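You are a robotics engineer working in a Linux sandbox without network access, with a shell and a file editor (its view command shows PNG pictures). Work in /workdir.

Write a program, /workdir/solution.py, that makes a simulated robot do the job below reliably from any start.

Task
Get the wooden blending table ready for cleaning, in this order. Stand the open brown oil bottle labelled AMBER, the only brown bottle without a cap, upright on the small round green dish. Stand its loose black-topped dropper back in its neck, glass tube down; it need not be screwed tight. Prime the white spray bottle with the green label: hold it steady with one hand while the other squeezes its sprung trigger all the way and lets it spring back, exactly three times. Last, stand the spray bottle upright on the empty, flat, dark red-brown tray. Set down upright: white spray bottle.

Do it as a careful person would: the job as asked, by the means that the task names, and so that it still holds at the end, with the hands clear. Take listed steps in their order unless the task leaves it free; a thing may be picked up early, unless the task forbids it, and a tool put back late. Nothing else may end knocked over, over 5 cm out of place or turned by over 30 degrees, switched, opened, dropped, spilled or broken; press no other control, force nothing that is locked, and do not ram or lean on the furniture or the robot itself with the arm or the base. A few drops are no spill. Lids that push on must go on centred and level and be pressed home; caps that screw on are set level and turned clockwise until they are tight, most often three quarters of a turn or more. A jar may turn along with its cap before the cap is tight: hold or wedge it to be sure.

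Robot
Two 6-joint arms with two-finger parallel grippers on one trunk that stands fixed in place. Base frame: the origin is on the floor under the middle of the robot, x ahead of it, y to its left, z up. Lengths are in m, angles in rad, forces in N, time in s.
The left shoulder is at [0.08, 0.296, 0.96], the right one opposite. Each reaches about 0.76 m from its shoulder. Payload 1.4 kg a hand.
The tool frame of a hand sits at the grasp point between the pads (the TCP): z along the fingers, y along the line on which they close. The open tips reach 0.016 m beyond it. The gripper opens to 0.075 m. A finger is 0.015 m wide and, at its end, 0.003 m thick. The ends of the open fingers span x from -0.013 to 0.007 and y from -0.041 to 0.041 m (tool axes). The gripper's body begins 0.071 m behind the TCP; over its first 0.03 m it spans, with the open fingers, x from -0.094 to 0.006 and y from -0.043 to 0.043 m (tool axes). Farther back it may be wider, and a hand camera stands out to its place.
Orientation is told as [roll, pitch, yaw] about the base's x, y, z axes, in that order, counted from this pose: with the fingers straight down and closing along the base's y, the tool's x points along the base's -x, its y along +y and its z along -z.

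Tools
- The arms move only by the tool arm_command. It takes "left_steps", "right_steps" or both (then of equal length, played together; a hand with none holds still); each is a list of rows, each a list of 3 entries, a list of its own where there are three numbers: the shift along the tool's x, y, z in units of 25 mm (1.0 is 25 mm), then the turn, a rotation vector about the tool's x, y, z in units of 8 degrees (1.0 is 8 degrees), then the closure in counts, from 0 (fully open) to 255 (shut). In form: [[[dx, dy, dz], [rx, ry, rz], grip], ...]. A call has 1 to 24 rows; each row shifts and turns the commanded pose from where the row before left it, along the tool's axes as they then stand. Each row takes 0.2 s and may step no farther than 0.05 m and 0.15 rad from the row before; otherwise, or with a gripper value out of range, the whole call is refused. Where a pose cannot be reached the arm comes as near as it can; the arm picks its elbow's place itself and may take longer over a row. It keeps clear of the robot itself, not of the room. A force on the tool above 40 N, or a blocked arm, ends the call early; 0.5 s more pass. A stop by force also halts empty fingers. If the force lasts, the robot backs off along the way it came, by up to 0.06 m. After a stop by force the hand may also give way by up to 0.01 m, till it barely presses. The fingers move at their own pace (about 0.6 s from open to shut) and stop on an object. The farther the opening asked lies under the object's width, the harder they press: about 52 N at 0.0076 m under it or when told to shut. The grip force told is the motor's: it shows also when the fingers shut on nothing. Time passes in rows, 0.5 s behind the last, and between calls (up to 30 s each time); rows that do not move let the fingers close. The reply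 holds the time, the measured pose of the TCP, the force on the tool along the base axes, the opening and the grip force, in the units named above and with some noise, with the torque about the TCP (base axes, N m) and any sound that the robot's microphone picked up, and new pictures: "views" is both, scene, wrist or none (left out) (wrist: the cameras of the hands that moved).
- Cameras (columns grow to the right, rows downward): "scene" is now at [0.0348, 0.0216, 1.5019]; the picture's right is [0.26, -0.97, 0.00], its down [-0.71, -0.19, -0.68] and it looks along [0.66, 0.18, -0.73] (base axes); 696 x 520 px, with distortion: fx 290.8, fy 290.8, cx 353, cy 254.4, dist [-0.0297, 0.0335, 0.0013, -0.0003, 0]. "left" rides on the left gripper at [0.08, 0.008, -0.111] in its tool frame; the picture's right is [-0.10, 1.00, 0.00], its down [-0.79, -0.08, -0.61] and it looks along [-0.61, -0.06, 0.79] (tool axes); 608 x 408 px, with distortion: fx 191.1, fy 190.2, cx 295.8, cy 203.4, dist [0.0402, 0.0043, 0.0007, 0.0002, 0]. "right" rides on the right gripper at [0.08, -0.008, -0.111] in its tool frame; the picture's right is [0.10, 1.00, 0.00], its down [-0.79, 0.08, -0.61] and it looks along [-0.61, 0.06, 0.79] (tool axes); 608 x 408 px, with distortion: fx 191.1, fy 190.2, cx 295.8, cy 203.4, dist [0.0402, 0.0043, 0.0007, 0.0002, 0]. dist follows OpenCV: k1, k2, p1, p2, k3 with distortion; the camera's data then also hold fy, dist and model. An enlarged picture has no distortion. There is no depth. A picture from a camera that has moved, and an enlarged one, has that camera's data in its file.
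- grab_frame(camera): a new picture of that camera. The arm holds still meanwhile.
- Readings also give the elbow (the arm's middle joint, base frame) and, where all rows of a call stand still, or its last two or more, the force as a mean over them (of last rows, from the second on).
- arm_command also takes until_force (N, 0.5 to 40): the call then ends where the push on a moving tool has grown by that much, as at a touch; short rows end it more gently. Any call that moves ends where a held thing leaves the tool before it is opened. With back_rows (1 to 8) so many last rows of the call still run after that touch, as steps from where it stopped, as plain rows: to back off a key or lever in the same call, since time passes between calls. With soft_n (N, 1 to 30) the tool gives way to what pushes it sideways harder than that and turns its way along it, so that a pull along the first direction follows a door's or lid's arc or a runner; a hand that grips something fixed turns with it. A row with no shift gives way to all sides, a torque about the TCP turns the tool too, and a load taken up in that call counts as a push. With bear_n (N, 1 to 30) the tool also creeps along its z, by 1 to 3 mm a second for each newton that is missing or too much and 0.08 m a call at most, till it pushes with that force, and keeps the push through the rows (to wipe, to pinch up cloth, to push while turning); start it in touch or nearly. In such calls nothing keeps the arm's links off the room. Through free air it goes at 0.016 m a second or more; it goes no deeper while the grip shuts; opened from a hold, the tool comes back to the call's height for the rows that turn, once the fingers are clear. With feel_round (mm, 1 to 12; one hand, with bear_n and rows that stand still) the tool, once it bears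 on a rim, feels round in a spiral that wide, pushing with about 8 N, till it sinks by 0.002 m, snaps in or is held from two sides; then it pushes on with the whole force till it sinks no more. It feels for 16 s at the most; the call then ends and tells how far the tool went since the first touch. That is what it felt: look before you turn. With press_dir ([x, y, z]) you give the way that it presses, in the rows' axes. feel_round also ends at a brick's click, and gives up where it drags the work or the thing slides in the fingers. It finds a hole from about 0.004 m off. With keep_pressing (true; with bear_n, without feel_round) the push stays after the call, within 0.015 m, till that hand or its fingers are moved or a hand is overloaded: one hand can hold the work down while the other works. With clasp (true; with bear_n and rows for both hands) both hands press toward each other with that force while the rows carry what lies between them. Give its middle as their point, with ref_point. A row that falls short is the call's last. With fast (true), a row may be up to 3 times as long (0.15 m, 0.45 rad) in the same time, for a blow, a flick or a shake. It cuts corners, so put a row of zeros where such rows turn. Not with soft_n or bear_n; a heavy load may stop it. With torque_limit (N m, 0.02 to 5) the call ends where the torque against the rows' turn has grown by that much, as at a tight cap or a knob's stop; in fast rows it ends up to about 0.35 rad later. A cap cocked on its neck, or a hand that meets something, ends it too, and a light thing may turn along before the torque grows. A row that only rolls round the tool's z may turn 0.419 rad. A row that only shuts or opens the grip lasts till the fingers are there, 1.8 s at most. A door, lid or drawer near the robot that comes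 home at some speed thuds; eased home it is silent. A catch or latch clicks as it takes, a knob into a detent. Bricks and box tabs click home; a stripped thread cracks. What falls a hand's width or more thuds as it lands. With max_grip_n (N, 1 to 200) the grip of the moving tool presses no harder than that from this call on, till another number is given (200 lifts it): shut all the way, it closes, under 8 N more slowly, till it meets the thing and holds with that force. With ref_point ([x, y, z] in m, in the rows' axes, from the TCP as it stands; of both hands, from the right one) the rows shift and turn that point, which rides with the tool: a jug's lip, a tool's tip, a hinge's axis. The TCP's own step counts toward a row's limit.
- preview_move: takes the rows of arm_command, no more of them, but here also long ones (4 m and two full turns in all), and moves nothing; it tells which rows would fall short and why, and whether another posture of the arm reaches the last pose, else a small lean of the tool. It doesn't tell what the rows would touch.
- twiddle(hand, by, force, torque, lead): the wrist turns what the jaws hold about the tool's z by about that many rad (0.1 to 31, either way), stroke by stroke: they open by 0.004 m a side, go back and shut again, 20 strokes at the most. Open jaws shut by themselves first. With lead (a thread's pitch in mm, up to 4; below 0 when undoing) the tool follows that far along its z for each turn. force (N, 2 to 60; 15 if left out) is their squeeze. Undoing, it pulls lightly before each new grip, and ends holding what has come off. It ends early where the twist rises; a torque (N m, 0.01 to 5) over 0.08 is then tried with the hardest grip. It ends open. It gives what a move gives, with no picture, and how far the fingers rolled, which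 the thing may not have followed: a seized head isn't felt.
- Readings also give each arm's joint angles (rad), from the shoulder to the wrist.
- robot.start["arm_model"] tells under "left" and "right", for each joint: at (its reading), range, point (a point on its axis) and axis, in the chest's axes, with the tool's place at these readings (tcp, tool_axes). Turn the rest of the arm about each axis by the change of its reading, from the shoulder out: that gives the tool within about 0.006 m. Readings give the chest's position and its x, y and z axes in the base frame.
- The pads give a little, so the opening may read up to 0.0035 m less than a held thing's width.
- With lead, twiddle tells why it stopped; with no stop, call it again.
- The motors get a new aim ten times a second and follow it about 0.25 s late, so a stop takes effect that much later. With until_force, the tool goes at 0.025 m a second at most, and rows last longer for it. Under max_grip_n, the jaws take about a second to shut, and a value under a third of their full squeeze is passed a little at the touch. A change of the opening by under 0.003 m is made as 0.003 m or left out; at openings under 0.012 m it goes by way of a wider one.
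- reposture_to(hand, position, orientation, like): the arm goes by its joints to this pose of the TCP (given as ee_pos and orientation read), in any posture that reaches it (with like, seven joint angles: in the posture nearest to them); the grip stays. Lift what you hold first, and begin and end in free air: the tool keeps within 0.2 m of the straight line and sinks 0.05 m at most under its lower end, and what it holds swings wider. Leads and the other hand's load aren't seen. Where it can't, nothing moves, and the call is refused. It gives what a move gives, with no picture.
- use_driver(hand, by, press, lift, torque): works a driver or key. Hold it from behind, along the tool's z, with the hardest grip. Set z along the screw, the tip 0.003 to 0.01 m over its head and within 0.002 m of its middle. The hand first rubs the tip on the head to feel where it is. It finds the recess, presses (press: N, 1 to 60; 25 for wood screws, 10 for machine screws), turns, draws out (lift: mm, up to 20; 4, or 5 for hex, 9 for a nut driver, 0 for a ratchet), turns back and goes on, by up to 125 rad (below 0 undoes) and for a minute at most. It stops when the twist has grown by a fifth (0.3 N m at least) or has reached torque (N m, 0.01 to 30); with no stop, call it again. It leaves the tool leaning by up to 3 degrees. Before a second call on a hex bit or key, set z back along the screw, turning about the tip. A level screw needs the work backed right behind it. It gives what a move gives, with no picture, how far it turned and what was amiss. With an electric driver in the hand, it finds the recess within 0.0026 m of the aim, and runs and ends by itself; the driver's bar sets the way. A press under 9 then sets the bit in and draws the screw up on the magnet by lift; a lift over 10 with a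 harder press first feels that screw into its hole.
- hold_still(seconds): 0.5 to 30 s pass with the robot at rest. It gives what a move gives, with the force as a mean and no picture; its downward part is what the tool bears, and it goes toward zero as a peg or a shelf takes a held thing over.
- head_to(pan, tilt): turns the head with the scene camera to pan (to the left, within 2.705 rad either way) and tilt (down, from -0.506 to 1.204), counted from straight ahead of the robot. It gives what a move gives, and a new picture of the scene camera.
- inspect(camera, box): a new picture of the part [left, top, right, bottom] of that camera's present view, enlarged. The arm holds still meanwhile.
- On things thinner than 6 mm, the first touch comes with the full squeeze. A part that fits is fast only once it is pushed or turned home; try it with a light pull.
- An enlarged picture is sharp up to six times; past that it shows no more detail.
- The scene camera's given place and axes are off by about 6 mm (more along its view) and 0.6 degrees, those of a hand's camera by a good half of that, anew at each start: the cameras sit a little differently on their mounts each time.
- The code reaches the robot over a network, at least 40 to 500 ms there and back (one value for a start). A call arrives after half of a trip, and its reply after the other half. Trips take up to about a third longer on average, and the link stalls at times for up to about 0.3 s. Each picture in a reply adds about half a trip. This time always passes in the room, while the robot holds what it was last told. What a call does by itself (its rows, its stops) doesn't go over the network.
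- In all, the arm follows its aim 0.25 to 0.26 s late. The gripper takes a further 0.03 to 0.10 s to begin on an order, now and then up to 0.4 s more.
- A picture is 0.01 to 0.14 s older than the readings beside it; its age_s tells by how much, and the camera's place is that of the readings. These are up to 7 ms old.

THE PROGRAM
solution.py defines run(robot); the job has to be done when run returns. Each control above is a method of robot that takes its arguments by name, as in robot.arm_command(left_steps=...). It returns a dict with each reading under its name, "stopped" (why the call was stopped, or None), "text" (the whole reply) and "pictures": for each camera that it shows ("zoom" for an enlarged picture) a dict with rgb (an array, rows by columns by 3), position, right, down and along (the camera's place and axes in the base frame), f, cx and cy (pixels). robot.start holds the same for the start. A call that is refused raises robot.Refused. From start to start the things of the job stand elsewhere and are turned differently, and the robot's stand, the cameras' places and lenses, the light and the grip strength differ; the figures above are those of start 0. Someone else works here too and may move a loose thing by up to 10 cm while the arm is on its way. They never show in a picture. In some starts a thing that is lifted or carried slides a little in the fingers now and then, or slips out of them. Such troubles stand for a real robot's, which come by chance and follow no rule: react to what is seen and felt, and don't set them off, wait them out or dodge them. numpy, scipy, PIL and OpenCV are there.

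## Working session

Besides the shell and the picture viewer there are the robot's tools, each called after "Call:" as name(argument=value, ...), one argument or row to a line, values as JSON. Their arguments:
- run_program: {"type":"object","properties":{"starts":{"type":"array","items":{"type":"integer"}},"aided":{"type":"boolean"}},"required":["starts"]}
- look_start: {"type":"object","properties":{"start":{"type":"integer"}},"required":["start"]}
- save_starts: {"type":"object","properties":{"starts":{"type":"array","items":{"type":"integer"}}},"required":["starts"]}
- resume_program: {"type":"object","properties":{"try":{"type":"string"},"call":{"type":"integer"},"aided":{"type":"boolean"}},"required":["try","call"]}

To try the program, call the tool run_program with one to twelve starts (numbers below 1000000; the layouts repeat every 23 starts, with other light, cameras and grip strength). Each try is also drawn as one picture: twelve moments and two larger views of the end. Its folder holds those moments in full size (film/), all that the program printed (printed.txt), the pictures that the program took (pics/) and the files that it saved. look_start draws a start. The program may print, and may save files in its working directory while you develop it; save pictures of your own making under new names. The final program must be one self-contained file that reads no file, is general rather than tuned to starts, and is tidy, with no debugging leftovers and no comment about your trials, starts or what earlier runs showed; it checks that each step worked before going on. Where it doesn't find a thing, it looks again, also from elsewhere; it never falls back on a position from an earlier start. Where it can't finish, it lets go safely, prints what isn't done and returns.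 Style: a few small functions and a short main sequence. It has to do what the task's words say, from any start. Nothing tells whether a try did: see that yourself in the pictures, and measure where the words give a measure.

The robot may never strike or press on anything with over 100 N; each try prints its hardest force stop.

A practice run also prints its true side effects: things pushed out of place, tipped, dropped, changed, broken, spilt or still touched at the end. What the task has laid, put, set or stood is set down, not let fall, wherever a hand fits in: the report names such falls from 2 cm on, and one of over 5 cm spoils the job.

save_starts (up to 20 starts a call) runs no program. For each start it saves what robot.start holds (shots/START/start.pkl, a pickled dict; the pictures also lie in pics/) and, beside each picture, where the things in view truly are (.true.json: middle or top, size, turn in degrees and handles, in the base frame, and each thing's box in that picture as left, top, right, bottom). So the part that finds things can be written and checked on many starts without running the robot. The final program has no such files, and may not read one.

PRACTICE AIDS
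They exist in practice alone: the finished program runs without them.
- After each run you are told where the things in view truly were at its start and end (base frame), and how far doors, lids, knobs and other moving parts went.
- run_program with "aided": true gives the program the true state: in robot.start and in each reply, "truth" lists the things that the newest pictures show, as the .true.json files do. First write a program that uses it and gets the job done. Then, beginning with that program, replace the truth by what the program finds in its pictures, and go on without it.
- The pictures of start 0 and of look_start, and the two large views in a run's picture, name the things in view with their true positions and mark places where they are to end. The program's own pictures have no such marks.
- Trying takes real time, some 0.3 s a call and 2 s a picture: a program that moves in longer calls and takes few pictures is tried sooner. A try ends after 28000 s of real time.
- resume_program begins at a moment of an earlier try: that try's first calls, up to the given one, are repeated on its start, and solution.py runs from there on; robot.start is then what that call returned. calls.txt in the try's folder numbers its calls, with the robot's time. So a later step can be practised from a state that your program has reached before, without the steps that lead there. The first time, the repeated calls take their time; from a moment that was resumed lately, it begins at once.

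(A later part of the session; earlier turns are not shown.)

```bash
cd /workdir && cat src/45_find.py src/50_arm.py src/60_plan.py
```

```text
# ---------------------------------------------------------------- finding things

def lattice(toward, across, heights):
    return np.stack(np.meshgrid(toward, across, heights), -1).reshape(-1, 3) / 1000


def arc(radii, height, half=180):
    a = np.linspace(-half, half, 12) * DEG
    return np.array([(r * np.cos(t), r * np.sin(t), height) for r in radii for t in a]) / 1000


# Colour, whether it is wanted, and points (toward the camera, across, up) where that is tested.
PROBES = {
    "bottle": [("dark", True, lattice(0, [-10, 0, 10], [68, 76])), ("dark", True, lattice(20, [-7, 0, 7], 5)),
               ("oil", True, lattice(0, [-14, 0, 14], [20, 35, 50])), ("oil", False, arc([33], 0, 80)),
               ("oil", False, lattice(0, [-30, 30, 0], [15, 45, 115]))],
    "dropper": [("black", True, lattice(0, [-6, 0, 6], [68, 74, 80])), ("black", True, lattice(0, 0, [92, 100])),
                ("oil", False, lattice(0, [-20, 20], [62, 72, 82])), ("oil", False, lattice(12, [-8, 0, 8], [40, 52]))],
    "dish": [("green", True, arc([15, 30], 8)), ("green", False, arc([48], 8))],
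    "tray": [("dim", True, arc([25, 48], 4)), ("dim", False, arc([100], 4))],
    "spray": [("pale", True, lattice(0, [-15, 0, 15], [105, 130, 150])), ("pale", True, lattice(0, 0, [180, 195, 260])),
              ("pale", True, lattice(22, [-8, 8], 3)), ("pale", False, lattice(0, [-28, 28], [185, 195])),
              ("pale", False, arc([60], 0, 70))],
}
YAWS = {"spray": np.arange(0, 360, 15) * DEG, "tray": np.arange(0, 180, 10) * DEG}


def candidates(sight, kind, most=5):
    """The places on the table where the colours best suit a standing thing of this kind."""
    spots = table_grid(0.004).reshape(-1, 3)
    score = np.ones(len(spots))
    for colour, wanted, points in PROBES[kind]:
        toward = unit((sight.view.position - spots) * [1, 1, 0])
        frames = np.stack([toward, np.cross(UP, toward), np.broadcast_to(UP, toward.shape)], 1)
        pixels = sight.view.pixels(spots[:, None] + points @ frames)
        values = sample(sight.maps[colour], pixels)
        score *= ((values if wanted else 1 - values) * sight.view.shows(pixels)).mean(1)
        spots, score = spots[score > 0.12], score[score > 0.12]
        if not len(spots):
            return []
    best = []
    for spot in spots[np.argsort(-score)]:
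        if len(best) < most and all(np.linalg.norm(spot - other) > 0.045 for other in best):
            best.append(spot)
    return best


def capped(sight, pose):
    """Whether this bottle wears a black cap where an open one shows its brown neck."""
    frame = Pose(pose.p, rot(UP * bearing(sight.view.position - pose.p)))
    neck, shoulder = (np.median(sample(sight.maps["rgb"][..., 0], sight.view.pixels(place(frame, points))))
                      for points in (lattice(8, range(-5, 6), range(85, 92)), lattice(19, range(-9, 10), range(62, 73))))
    return neck < 0.6 * shoulder


def front_edge(sight):
    """How far ahead the table top begins."""
    grid = table_grid(0.005)[:50, 50:170]
    off = np.median(sample(sight.maps["dim"], sight.view.pixels(grid)), 1) > 0.5
    return grid[np.flatnonzero(off).max() if off.any() else 0, 0, 0]


def clutter(sight, edge, known):
    """Blocks round the dark, tall things that stand on the table besides the known ones."""
    grid = table_grid(0.008)

    def share(colour, heights):
        return np.mean([sample(sight.maps[colour], sight.view.pixels(grid + h * UP)) for h in heights], 0)

    solid = (share("dark", [0.004, 0.07, 0.08, 0.1]) > 0.75) & (share("oil", [0.02, 0.04, 0.055]) > 0.75)
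    solid &= sight.view.shows(sight.view.pixels(grid)) & (grid[..., 0] > edge + 0.12)
    for kind, pose in known.items():
        solid &= np.linalg.norm((grid - pose.p)[..., :2], axis=2) > (0.1 if kind == "tray" else 0.055)
    fronts = [strip[marks] for strip, marks in zip(np.array_split(grid, 50, 1), np.array_split(solid, 50, 1))]
    return [(cells[0, 0] + 0.15, cells[:, 1].mean(), 0, 0.15, 0.012, 0.005, TABLE, TABLE + 0.13) for cells in fronts if len(cells) > 3]


# ---------------------------------------------------------------- the arms
# A stance is a level-handed pose of the TCP: x, y, z, heading, pitch.

OPEN = 0.075
PIVOT = np.array([0, 0, 0.22])  # from where a hand's unread tilt begins to its TCP
FINGER = np.array([(6, 0, 16), (-9, 0, 16), (-13, 0, 0), (-24, 0, -20), (-46, 0, -43), (-69, 0, -58), (-94, 0, -68),
                   (6, 0, -68), (6, 3, 16), (6, 9, -20), (6, 20, -68), (-46, 20, -68), (-94, 14, -68)]) / 1000
PALM = lattice([-94, -44, 6], [-43, 0, 43], [-71, -98])
WRIST = np.array([(-44, 0, -115, 30), (-44, 0, -160, 38), (-90, 0, -166, 36), (82, 0, -119, 17), (45, 0, -120, 8),
                  (12, 0, -121, 8)]) / 1000


def hand_parts(opening):
    return [(FINGER + [0, opening / 2, 0]) * [1, side, 1] for side in (1, -1)] + [PALM]


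def hand_balls(opening=OPEN):
    """The hand as balls (x, y, z, radius) in the tool frame."""
    points = np.vstack(hand_parts(opening))
    return np.vstack([np.c_[points, np.full(len(points), 0.004)], WRIST])


def pose_at(stance):
    stance = np.asarray(stance)
    return Pose(stance[..., :3], rot(stance[..., 3:4] * UP) @ rot(stance[..., 4:5] * [0, 1, 0]) @ FINGERS_AHEAD)


def stance_of(pose):
    heading = bearing(np.cross(pose.R[:, 1], UP))
    return np.r_[pose.p, heading, np.arctan2(-pose.R[2, 2], pose.R[:, 2] @ level(heading))]


def linkage(base, poses):
    """For many poses: whether the arm reaches them, its strain, and balls along its links."""
    x, y, z = np.moveaxis(poses.R, -1, 0)
    wrist = poses.p - 0.1663 * z - 0.044 * x - base
    out = unit(wrist * [1, 1, 0])
    side = np.cross(UP, out)
    bend, pitch = np.arcsin((z * side).sum(1).clip(-1, 1)), np.arctan2(-z[:, 2], (z * out).sum(1))
    roll, radius = np.arctan2((x * side).sum(1), (y * side).sum(1)), (wrist * out).sum(1)
    far, high = radius - 0.02 - 0.074 * np.cos(pitch), wrist[:, 2] + 0.074 * np.sin(pitch)
    span = np.hypot(far, high)
    upper = np.arctan2(high, far) + np.arccos(((0.264 ** 2 + span ** 2 - 0.2522 ** 2) / (0.528 * span)).clip(-1, 1))
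    elbow_far, elbow_high = 0.264 * np.cos(upper), 0.264 * np.sin(upper)
    flex = pitch + np.arctan2(high - elbow_high, far - elbow_far) - 0.24
    reached = ((span < 0.508) & (span > 0.17) & (radius > 0.07) & (out[:, 0] > 0.1) & (upper < 2.7)
               & (np.abs(flex) < 1.42) & (np.abs(bend) < 1.2) & (np.abs(roll) < 1.95))
    elbow, joint = (base + (0.02 + f)[:, None] * out + h[:, None] * UP for f, h in ((elbow_far, elbow_high), (far, high)))
    links = [elbow + t * (joint - elbow) for t in np.linspace(0, 1, 5)] + [(elbow + base) / 2]
    balls = np.dstack([np.stack(links, 1), np.full((len(span), len(links)), 0.05)])
    return reached, bend ** 2 + 0.5 * ramp(span, 0.47, 0.51), balls


class Arm:
    """One arm. Its pose is the reading, corrected by what the cameras last showed."""

    def __init__(self, robot, side):
        self.robot, self.side = robot, side
        outward = 1 if side == "left" else -1
        self.base = np.array([0.06, 0.3 * outward, 0.96])
        self.home = np.r_[self.base + 0.2 * level(30 * DEG * outward) + 0.19 * UP, 30 * DEG * outward, 40 * DEG]
        self.reply, self.grip = robot.start, 0
        self.turn, self.shift, self.shifts = np.eye(3), np.zeros(3), []
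        self.axes = self.reading.R

    @property
    def reading(self):
        turn = Rotation.from_euler("xyz", self.reply[self.side + "_orientation"]).as_matrix()
        return Pose(np.array(self.reply[self.side + "_ee_pos"]), turn @ FINGERS_DOWN)

    @property
    def pose(self):
        p, R = self.reading
        return Pose(p + self.shift + R @ (self.turn @ PIVOT - PIVOT), R @ self.turn)

    @property
    def width(self):
        return self.reply[self.side + "_width"]

    @property
    def balls(self):
        """The hand and the links as balls, where they are now."""
        own, pose = hand_balls(self.width), self.pose
        return np.vstack([np.c_[place(pose, own[:, :3]), own[:, 3]], linkage(self.base + self.shift, Pose(pose.p[None], pose.R[None]))[2][0]])

    def send(self, rows, **options):
        self.reply = self.robot.arm_command(**{self.side + "_steps": rows}, **options)
        if np.linalg.norm(rotvec(self.axes @ self.reading.R.T)) > 4 * DEG:  # the command was cut short
            self.axes = self.reading.R
        if self.reply["stopped"]:
            raise Setback(f"the {self.side} arm was stopped: {self.reply['stopped']}")

    def follow(self, way, step):
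        poses = [self.pose] + paced([self.pose] + way, step)
        for first in range(0, len(poses) - 1, 24):
            rows = []
            for last, pose in zip(poses[first:], poses[first + 1:first + 25]):
                shift, turn = pose.p - last.p, pose.R @ last.R.T
                rows.append([(shift @ self.axes / 0.025).tolist(), (rotvec(turn) @ self.axes / (8 * DEG)).tolist(), self.grip])
                self.axes = turn @ self.axes
            self.send(rows)

    def move(self, goal, step=0.015, near=None):
        """Go straight to goal; with near, correct till the hand has come to rest that near it."""
        self.follow([goal], step)
        for _ in range(4 if near else 0):
            if np.linalg.norm(goal.p - self.pose.p) > near:
                self.follow([goal], step)

    def jaws(self, opening, force=30):
        self.grip = int(round(255 * (1 - opening / OPEN)))
        self.send([[[0, 0, 0], [0, 0, 0], self.grip]], max_grip_n=force)


# ---------------------------------------------------------------- planning
# An obstacle is an upright rounded block: x, y, yaw, half length, half width, rounding, bottom, top.

BLOCKS = {  # ahead of the middle, half length, half width, rounding, bottom, top
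    "bottle": [(0, 0, 0, 0.022, 0, 0.093)],
    "dropper": [(0, 0, 0, 0.018, 0, 0.112)],
    "dish": [(0, 0, 0, 0.03, -0.1, -0.005)],
    "tray": [(0, 0.065, 0.045, 0, -0.1, -0.005)],
    "spray": [(0, 0.022, 0, 0.03, 0, 0.14), (0, 0, 0, 0.026, 0.14, 0.2), (0.01, 0.038, 0, 0.014, 0.2, 0.27)],
}
LOADS = {  # the carried thing as balls
    "bottle": np.array([(0, 0, z, 22) for z in (25, 65)]) / 1000,
    "dropper": np.array([(0, 0, z, 8) for z in (8, 35, 70)]) / 1000,
    "spray": np.array([(x, 0, z, 30) for x in (-22, 22) for z in (32, 70, 110)] + [(x, 0, 245, 25) for x in (-20, 38)]) / 1000,
}

# height on the thing, distance short of its axis, pitch, heading from the thing's x, jaw opening, width when
# held, force, stand-off behind and above, how much the planner dislikes it, and offset along the thing's x.
Grasp = namedtuple("Grasp", "height short pitch heading opening width force back up cost ahead", defaults=[0])
AROUND = np.arange(0, 360, 10) * DEG
BODY = [Grasp(0.065, 0.012, 20 * DEG, h, OPEN, 0.058, 30, 0.095, 0.05, 0) for h in (0, np.pi)]
GRASPS = {
    "bottle": [Grasp(0.056, 0, p * DEG, h, OPEN, 0.043, 20, 0.075, 0.05, (35 - p) / 50)
               for p in (20, 25, 30, 35) for h in AROUND],
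    "dropper": [Grasp(0.076, 0, p * DEG, h, OPEN, 0.027, 20, 0.05, 0.08, (45 - p) / 50)
                for p in (25, 30, 35, 40, 45) for h in AROUND],
    "spray": BODY + [Grasp(0.188, 0.004, 0, h * DEG, 0.056, 0.027, 30, 0.085, 0, 0.3 + (abs(h) > 80))
                     for h in range(-90, 91, 15)],
}
LIFT = {"bottle": 0.024, "dropper": 0.112, "spray": 0.026}
PINCHES = [Grasp(0.204, 0.003, 10 * DEG, h, OPEN, 0.049, 60, 0.07, 0, 0, 0.013) for h in (-np.pi / 2, np.pi / 2)]
TIGHT, ROOMY = 0.014, 0.04
Carry = namedtuple("Carry", "arm kind grasp goal")


def yaw_of(pose):
    return bearing(pose.R[:, 0])


def blocks_of(kind, pose):
    yaw = yaw_of(pose)
    return [(*(pose.p + ahead * level(yaw))[:2], yaw, *size, pose.p[2] + low, pose.p[2] + high)
            for ahead, *size, low, high in BLOCKS[kind]]


def gaps(balls, blocks):
    """The distance from each ball to the nearest block."""
    x, y, z, radius = np.moveaxis(balls, -1, 0)
    least = np.ones_like(x)
    for bx, by, yaw, long, wide, rounding, low, high in blocks:
        c, s = np.cos(yaw), np.sin(yaw)
        along, across = np.abs((x - bx) * c + (y - by) * s) - long, np.abs((y - by) * c - (x - bx) * s) - wide
        beside, above = np.hypot(along.clip(0), across.clip(0)) - rounding, np.maximum(low - z, z - high)
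        least = np.minimum(least, np.hypot(beside.clip(0), above.clip(0)) + np.maximum(beside, above).clip(None, 0))
    return least - radius


def room(arm, stances, blocks, load=None):
    """For each stance, the clearance of arm and load (-1 out of reach) and the arm's strain."""
    poses = pose_at(stances.reshape(-1, 5))
    reached, strain, links = linkage(arm.base + arm.shift, poses)
    own = hand_balls() if load is None else np.vstack([hand_balls(0.05), load])
    hand = np.dstack([poses.p[reached, None] + own[:, :3] @ poses.R[reached].transpose(0, 2, 1),
                      np.tile(own[:, 3], (reached.sum(), 1))])
    floor = (hand[..., 2] - hand[..., 3]).min(1) - TABLE + 0.02
    clear = np.full(len(reached), -1.0)
    clear[reached] = np.minimum(gaps(np.hstack([hand, links[reached]]), blocks).min(1), floor)
    return clear.reshape(stances.shape[:-1]), strain.reshape(stances.shape[:-1])


def sweep(arm, a, b, shares):
    """Stances from a to b, swinging about the arm's base."""
    def polar(s):
        d = s[..., :2] - arm.base[:2]
        yaw = np.arctan2(d[..., 1], d[..., 0])
        bend = (s[..., 3] - yaw + np.pi) % (2 * np.pi) - np.pi
        return np.stack([yaw, np.hypot(d[..., 0], d[..., 1]), s[..., 2], bend, s[..., 4]], -1)[..., None, :]

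    yaw, far, z, bend, pitch = np.moveaxis(polar(a) + shares[:, None] * (polar(b) - polar(a)), -1, 0)
    return np.stack([arm.base[0] + far * np.cos(yaw), arm.base[1] + far * np.sin(yaw), z, yaw + bend, pitch], -1)


def route(arm, a, b, blocks, load=None):
    """The clearance and the stances of a roomy, short way from a to b; a load stays level and at its height."""
    direct = room(arm, sweep(arm, a, b, np.linspace(0.05, 1, 40)), blocks, load)[0].min()
    if direct > ROOMY:
        return direct, [a, b]
    shares, luck = np.linspace(0, 1, 20), np.random.default_rng(0)
    scatter = np.linspace(0, 1.4, 250)[:, None] * ([0.09, 0.09, 0.07, 0.35, 0.15] if load is None else [0.08, 0.08, 0, 0.3, 0])
    vias = sweep(arm, a, b, np.array([0.5])) + luck.normal(size=scatter.shape) * scatter
    ways = np.hstack([sweep(arm, a, vias, shares), sweep(arm, vias, b, shares)])
    clear = room(arm, ways[:, 2:], blocks, load)[0]
    strides = np.linalg.norm(np.diff(ways[:, 1:], axis=1) * [1, 1, 1, 0.2, 0.2], axis=2)
    costs = (strides * (1 + 40 * np.exp(-clear.clip(-0.03) / 0.015))).sum(1) + 300 * (TIGHT - clear.min(1)).clip(0)
    return clear[costs.argmin()].min(), [a, vias[costs.argmin()], b]


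def grasp_stance(grasp, pose):
    heading = yaw_of(pose) + grasp.heading
    return np.r_[place(pose, np.array([grasp.ahead, 0, grasp.height])) - grasp.short * level(heading), heading, grasp.pitch]


def stand_off(grasp, stance):
    """Where the hand waits and looks before it closes in, and where it goes after letting go."""
    heading = stance[..., 3:4]
    return stance + np.concatenate([-grasp.back * np.cos(heading), -grasp.back * np.sin(heading),
                                    0 * heading + grasp.up, 0 * heading, 0 * heading], -1)


def raised(stance, by):
    return stance + np.multiply.outer(by, [0, 0, 1, 0, 0])


def load_of(kind, grasp):
    hand = pose_at(grasp_stance(grasp, standing([0, 0])))
    return np.c_[(LOADS[kind][:, :3] + TABLE * UP - hand.p) @ hand.R, LOADS[kind][:, 3]]


def merit(arm, grasp, stances, blocks, lifts=0.0):
    """How good it is to grasp or let go at each stance: roomy and unstrained; -inf where it can't be done."""
    off = stand_off(grasp, stances)
    clear, strain = room(arm, np.stack([stances, off, (stances + off) / 2, raised(stances, lifts)], -2), blocks)
    clear = clear.min(-1)
    return np.where(clear > TIGHT, 60 * clear.clip(None, ROOMY) - strain.max(-1), -np.inf)


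def put_merits(arm, kind, grasp, goals, blocks):
    """How good each goal is for a thing held with this grasp."""
    feet, headings = np.array([g.p for g in goals]), np.array([yaw_of(g) for g in goals]) + grasp.heading
    ahead = np.c_[np.cos(headings), np.sin(headings), 0 * headings]
    puts = np.c_[feet + grasp.height * UP - grasp.short * ahead, headings, 0 * headings + grasp.pitch]
    merits = merit(arm, grasp, puts, blocks, LIFT[kind] + TABLE - feet[:, 2])
    if kind == "dropper":  # the head and the hand have to see the tube from different sides
        merits -= 4 * ramp(np.abs(np.cross(ahead, unit(feet * [1, 1, 0]))[:, 2]), 0.65, 0.2)
    return merits


def hover(kind, grasp, pose):
    """The stance in which the thing is carried over this pose."""
    return raised(grasp_stance(grasp, pose), LIFT[kind] + TABLE - pose.p[2])


def plan_carry(arms, kind, pose, goals, costs, blocks, target):
    """The best arm, grasp and goal to carry a thing with, or None. target: the blocks of what it goes onto."""
    options, around = [], blocks + target
    for arm in arms:
        for grasp in GRASPS[kind]:
            pick = grasp_stance(grasp, pose)
            if np.cos(pick[3] - bearing(pick[:3] - arm.base)) > 0.2:
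                first = merit(arm, grasp, pick, around, LIFT[kind]) - grasp.cost
                total = first + put_merits(arm, kind, grasp, goals, blocks) - costs if first > -np.inf else np.array([first])
                options += [(total[k], arm, grasp, goals[k]) for k in np.argsort(-total)[:3] if total[k] > -np.inf]
    for _, arm, grasp, goal in sorted(options, key=lambda option: -option[0])[:12]:
        ways = [(arm.home, stand_off(grasp, grasp_stance(grasp, pose)), around + blocks_of(kind, pose)),
                (hover(kind, grasp, pose), hover(kind, grasp, goal), blocks, load_of(kind, grasp)),
                (stand_off(grasp, grasp_stance(grasp, goal)), arm.home, around + blocks_of(kind, goal))]
        if all(route(arm, *way)[0] > TIGHT for way in ways):
            return Carry(arm, kind, grasp, goal)
    return None


def priming_merits(arms, poses, blocks):
    """For each pose of the spray bottle, the merit of the best way to prime it, and that way."""
    def merits_of(arm, grasp):
        return merit(arm, grasp, np.array([grasp_stance(grasp, pose) for pose in poses]), blocks)

    ways = [(holder, hold, squeezer, pinch) for holder, squeezer in (arms, arms[::-1]) for hold in BODY for pinch in PINCHES
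            if np.sin(hold.heading - pinch.heading) * squeezer.base[1] > 0]
    merits = [merits_of(*way[:2]) + merits_of(*way[2:]) for way in ways]
    return np.max(merits, 0), [ways[k] for k in np.argmax(merits, 0)]
```

```bash
cd /workdir && cat src/65_bench.py src/70_moves.py
```

```text
# ---------------------------------------------------------------- cameras and what they have shown

WOOD = (190, 135, 86)
BALL = turned((700, -700), (1000, 0), (700, 700))[::4]
HIDDEN_BY = {"spray": [], "dropper": ["spray"], "bottle": ["spray", "dropper"], "dish": ["spray", "bottle"], "tray": ["spray"]}


class Camera:
    """The scene camera, or the camera of an arm, whose pose it corrects."""

    def __init__(self, robot, arms, arm=None):
        self.robot, self.arms, self.arm = robot, arms, arm
        self.name = arm.side if arm else "scene"
        self.woods = []

    def look(self, picture=None):
        """Take a picture and square it with the room."""
        self.picture = picture or self.robot.grab_frame(camera=self.name)["pictures"][self.name]
        told = View(self.picture)
        self.woods += wood_colour(told)
        hands = [place(self.arm.reading, part) for part in hand_parts(self.arm.width)] if self.arm else []
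        self.turn = squaring(told, uncovered(told, hands))
        if self.arm:
            self.arm.turn = self.arm.reading.R.T @ self.turn @ self.arm.reading.R
        return self.sight(self.picture)

    def view(self, picture):
        if not self.arm:
            return View(picture, self.turn)
        mount = picture["position"] - self.arm.reading.p
        return View(picture, self.turn, self.arm.pose.p + self.turn @ mount - picture["position"])

    def sight(self, picture, covers=()):
        own = [place(arm.pose, part) for arm in self.arms for part in hand_parts(arm.width)]
        if not self.arm:
            own += [ball[:3] + ball[3] * BALL for arm in self.arms for ball in arm.balls if ball[3] > 0.01]
        return Sight(self.view(picture), np.median(self.woods or [WOOD], 0), own + list(covers))

    def zoom(self, points, margin, covers=()):
        """An enlarged sight of these points and a margin round them."""
        view = self.view(self.picture)
        pixels = view.pixels(np.vstack([points + margin * side * axis for axis in view.axes[:2] for side in (1, -1)]))
        low, high = pixels.min(0).clip(0, view.size), pixels.max(0).clip(0, view.size)
        half = max(((high - low) / view.size).max(), 1 / 6) * view.size / 2
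        middle = ((low + high) / 2).clip(half, view.size - half)
        box = [int(v) for v in np.r_[middle - half, middle + half]]
        return self.sight(self.robot.inspect(camera=self.name, box=box)["pictures"]["zoom"], covers)


def cloud_of(kind, pose):
    return place(pose, np.vstack([cloud for _, cloud in SHAPES[kind]]))


def spread_of(across, up, tilt=0.001, yaw=0.001):
    return np.array([across, across, up, tilt, tilt, yaw])


def locate(sight, kind, guess, reach, up=0.0003, yaws=(0,)):
    """Pose and quality of an upright thing near guess: within reach on the level, about up in height, at these turns."""
    shape = SHAPES[kind]
    ray = unit(place(guess, middle_of(shape)) - sight.view.position)
    depths = np.linspace(-reach, reach, 7) if up > 0.001 else [0]
    starts = [slide(sight, shape, Pose(guess.p + d * ray, rot(UP * yaw) @ guess.R), reach) for yaw in yaws for d in depths]
    found = []
    for _, start in sorted(starts, key=lambda s: -s[0])[:4]:
        spread = spread_of(reach, up, yaw=0.2 if kind in YAWS and up < 0.001 else 0.001)
        pose, quality = fit([sight], shape, Pose(guess.p, start.R), spread, start)
        found.append((pose, (quality + slide(sight, shape, pose, 0.002)[0]) / 2))
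    return max(found, key=lambda f: f[1])


def shown(sight, kind, pose):
    """The share of a thing that nothing known hides in this sight."""
    return sight.shows(sight.view.pixels(cloud_of(kind, pose))).mean()


class Bench:
    """The robot, and what it knows of the table and of the job."""

    def __init__(self, robot):
        self.robot = robot
        self.arms = [Arm(robot, side) for side in ("left", "right")]
        self.scene = Camera(robot, self.arms)
        self.cameras = {arm: Camera(robot, self.arms, arm) for arm in self.arms}
        self.things, self.seen, self.clutter, self.edge = {}, set(), [], 0.0
        self.placed, self.seated, self.strokes, self.clearings = {}, False, 0, 0

    def blocks(self, *without):
        return self.clutter + [b for kind, pose in self.things.items() if kind not in without for b in blocks_of(kind, pose)]

    def close_up(self, camera, kind, pose, margin):
        """An enlarged sight of a thing, without what stands on it or, for the head, before it."""
        def hides(where):
            return apart(where, pose) < 0.04 or camera is self.scene and np.hypot(*where.p[:2]) < np.hypot(*pose.p[:2])

        covers = [place(self.things[other], part) for other in HIDDEN_BY[kind]
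                  if other in self.things and hides(self.things[other]) for _, part in SHAPES[other]]
        return camera.zoom(cloud_of(kind, pose), margin, covers)

    def find(self, camera, sight, kind):
        """Look for a thing, first where it was; it is forgotten if that place is in view and empty."""
        last, hidden = self.things.pop(kind, None), False
        for guess in [last] * bool(last) + [standing(spot) for spot in candidates(sight, kind)]:
            close = self.close_up(camera, kind, guess, 0.04)
            pose, quality = locate(close, kind, guess, 0.035, yaws=YAWS.get(kind, [0]))
            stayed = guess is last and apart(pose, last) < 0.012
            if quality > (0.35 if stayed else 0.5) and (kind != "bottle" or stayed or not capped(close, pose)):
                self.things[kind] = pose
                return True
            hidden |= guess is last and shown(close, kind, last) < 0.5
        if hidden:
            self.things[kind] = last
        return False

    def survey(self, kinds=tuple(HIDDEN_BY)):
        sight = self.scene.look(self.robot.head_to(pan=0.05, tilt=0.8)["pictures"]["scene"])
        self.seen = self.seen - set(kinds) | {kind for kind in kinds if self.find(self.scene, sight, kind)}
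        if len(kinds) > 1:
            self.edge = front_edge(sight)
            self.clutter = clutter(sight, self.edge, self.things)


# ---------------------------------------------------------------- handling

SEAT = {"dish": 0.004, "bottle": 0.020, "tray": 0.004}  # from a target's foot up to the foot of what it bears
CAGE = 0.036  # an opening that leaves the dropper's collar loose between the pads


def travel(bench, arm, goal, without=(), load=None):
    """Go to a stance, round the things and the other arm."""
    others = [(x, y, 0, 0, 0, r, z - r, z + r) for other in bench.arms if other is not arm for x, y, z, r in other.balls[::2]]
    here, blocks = stance_of(arm.pose), bench.blocks(*without) + others
    clear, stances = route(arm, here, goal, blocks, load)
    if clear < min(0.002, room(arm, here, blocks, load)[0] - 0.002):
        raise Setback(f"the {arm.side} arm has no clear way")
    for stance in stances[1:]:
        way = sweep(arm, stance_of(arm.pose), stance, np.linspace(0, 1, 20)[1:])
        arm.follow(list(map(Pose, *pose_at(way))), 0.04 if load is None else 0.02)


def leave_start(arm):
    arm.follow([pose_at([0.22, arm.pose.p[1], 1.12, 0, 50 * DEG]), pose_at(arm.home)], 0.04)


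def confirm(bench, kind):
    """Check with the scene camera, unless the arms hide it, that a thing still stands where it stood."""
    known = bench.things[kind]
    close = bench.close_up(bench.scene, kind, known, 0.03)
    if kind in bench.seen and shown(close, kind, known) > 0.5:
        seen, quality = locate(close, kind, known, 0.012)
        if quality < 0.3 or apart(seen, known) > 0.008:
            raise Setback(f"the {kind} has been moved")


def sight_in(bench, arm, kind, reach):
    """Correct the arm's pose by where its camera shows a thing of the table."""
    camera, known = bench.cameras[arm], bench.things[kind]
    camera.look()
    seen, quality = locate(bench.close_up(camera, kind, known, reach), kind, known, reach, up=0.015)
    if quality < 0.25 or np.linalg.norm(seen.p - known.p) > reach + 0.012:
        raise Setback(f"the {kind} is not in front of the hand")
    arm.shift = arm.shift + known.p - seen.p


def close_in(bench, arm, kind, grasp, stance):
    """Bring the open fingers to a stance at a thing, looking twice; the tall spray bottle is best seen from afar."""
    arm.jaws(grasp.opening)
    travel(bench, arm, stand_off(grasp, stance))
    confirm(bench, kind)
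    sight_in(bench, arm, kind, 0.032)
    arm.move(pose_at(stand_off(grasp, stance)), near=0.004)
    if kind != "spray":
        arm.move(pose_at(stance), near=0.003)
    sight_in(bench, arm, kind, 0.012)
    arm.shifts.append(arm.shift)
    arm.move(pose_at(stance), near=0.002)
    if np.linalg.norm(arm.pose.p - stance[:3]) > 0.009:
        raise Setback(f"the {arm.side} hand did not get to the {kind}")


def take_hold(bench, arm, kind, grasp):
    close_in(bench, arm, kind, grasp, grasp_stance(grasp, bench.things[kind]))
    arm.jaws(0, grasp.force)
    if abs(arm.width - grasp.width) > 0.007:
        raise Setback(f"the fingers did not get the {kind}")


def let_go(bench, arm, grasp):
    arm.jaws(grasp.opening)
    arm.move(pose_at(stand_off(grasp, stance_of(arm.pose))))
    travel(bench, arm, arm.home)
    arm.shift = np.median(arm.shifts or [np.zeros(3)], 0)


class Load:
    """A thing in a hand."""

    def __init__(self, bench, arm, kind, grasp):
        self.bench, self.arm, self.kind, self.grasp = bench, arm, kind, grasp
        self.source = bench.things.pop(kind)
        self.local = within(arm.pose, self.source)

    @property
    def pose(self):
        return riding(self.arm.pose, self.local)

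    @property
    def held(self):
        return abs(self.arm.width - self.grasp.width) < 0.008

    def move(self, goal, **options):
        self.arm.move(riding(goal, within(self.pose, self.arm.pose)), **options)

    def lift(self):
        self.arm.move(shifted(self.arm.pose, (TABLE + LIFT[self.kind] - self.pose.p[2]) * UP), near=0.004)

    def carry_over(self, goal, target):
        travel(self.bench, self.arm, hover(self.kind, self.grasp, goal), [target], load_of(self.kind, self.grasp))

    def sight_by_hand(self, target, reach):
        """Measure where the bottle or dropper sits in the fingers and where it is over its target."""
        bench, camera, shape = self.bench, self.bench.cameras[self.arm], SHAPES[self.kind]
        if target:
            sight_in(bench, self.arm, target, reach)
        else:
            camera.look()
        close = camera.zoom(cloud_of(self.kind, self.pose), 0.02)
        spread = spread_of(0.004, 0.004, 0.03)
        pose = fit([close], shape, self.pose, spread, slide(close, shape, self.pose, 0.012)[1])[0]
        if self.kind == "dropper":
            tube = place(pose, np.outer([-0.02, 0.06], UP))
            lines = [(sight, tube_line(sight, pose, 0.008)) for sight in (camera.zoom(tube, 0.015), bench.scene.zoom(tube, 0.015))]
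            pose = fit([close], shape, self.pose, spread, pose, lines)[0]
        self.local = within(self.arm.pose, pose)

    def sight_by_head(self, reach):
        """Measure where the spray bottle is and how it hangs in the fingers."""
        self.bench.cameras[self.arm].look()
        close = self.bench.scene.zoom(cloud_of("spray", self.pose), reach + 0.01)
        seen, quality = locate(close, "spray", self.pose, reach)
        if quality > 0.3:
            seen = fit([close], SHAPES["spray"], self.pose, spread_of(reach, 0.0003, 0.02, 0.2), seen)[0]
            grasped = self.grasp.height * UP
            self.arm.shift = self.arm.shift + place(seen, grasped) - place(self.pose, grasped)
            self.local = within(self.arm.pose, seen)

    def sight(self, target, reach):
        if not self.held:
            raise Setback(f"the {self.kind} has slipped out")
        if self.kind == "spray":
            self.sight_by_head(reach)
        else:
            self.sight_by_hand(target, reach)

    def align(self, goal, target, above, near):
        """Bring the thing to stand square over goal."""
        for reach in (0.03, 0.01, 0.01, 0.01):
            self.sight(target, reach)
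            if reach < 0.03 and apart(self.pose, goal) < near:
                return
            self.move(shifted(goal, above * UP), near=0.0012)

    def lower(self, goal):
        """Go down toward goal till something bears the thing."""
        self.move(shifted(goal, 0.006 * UP), step=0.008)
        stalls = 0
        while stalls < 2 and self.pose.p[2] > goal.p[2] - 0.025:
            height = self.pose.p[2]
            self.move(Pose(np.r_[goal.p[:2], height - 0.003], goal.R))
            stalled = height - self.pose.p[2] < 0.001
            stalls = (stalls + 1 + (height < goal.p[2] + 0.002)) * stalled
        if self.pose.p[2] > goal.p[2] + 0.008:
            raise Setback(f"the {self.kind} came to rest too high")
        self.local = within(self.arm.pose, Pose(np.r_[self.pose.p[:2], goal.p[2]], self.pose.R))

    def thread(self, goal):
        """Lead the dropper's tube down the neck till the collar is at the rim."""
        for height in (0.073, 0.066, 0.045, 0.02):
            self.move(shifted(goal, height * UP), step=0.008)
            if self.pose.p[2] > goal.p[2] + height + 0.006:
                raise Setback("the tube missed the neck")
        self.move(shifted(goal, 0.0095 * UP), step=0.008, near=0.001)

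    def set_down(self, goal, target):
        """Carry the thing over goal and lower it there; the fingers stay shut."""
        self.carry_over(goal, target)
        if target:
            confirm(self.bench, target)
        if target == "bottle":
            self.align(goal, target, 0.08, 0.0012)
            self.thread(goal)
        else:
            self.align(goal, target, 0.018, 0.003 if target else 0.008)
            self.lower(goal)
        if target == "tray":
            self.sight(target, 0.015)
            if apart(self.pose, goal) > 0.01:
                raise Setback("the spray bottle is not in the middle of the tray")
        self.bench.things[self.kind] = goal


def collar_down(bench, arm):
    """Whether the hand's camera shows the dropper upright, with its collar down over the neck."""
    sight_in(bench, arm, "bottle", 0.006)
    seat = shifted(bench.things["bottle"], SEAT["bottle"] * UP)
    close = bench.cameras[arm].zoom(cloud_of("dropper", seat), 0.02)
    pose, quality = fit([close], SHAPES["dropper"], seat, spread_of(0.002, 0.002, 0.03))
    return quality > 0.6 and lean(pose) < 5 * DEG and pose.p[2] < seat.p[2] + 0.005


def settle(bench, arm, stance):
    """Leave the collar loose on the rim and nudge it from both sides till it sinks over the neck."""
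    arm.jaws(CAGE)
    middle, ahead = pose_at(raised(stance, 0.004)), level(stance[3])
    for _ in range(8):
        bench.seated = collar_down(bench, arm)
        if bench.seated:
            return
        for along, aside in ((-3, -8), (3, -8), (3, 8), (-3, 8), (0, 0)):
            arm.move(shifted(middle, (along * ahead + aside * middle.R[:, 1]) / 1000), step=0.006, near=0.002)
```

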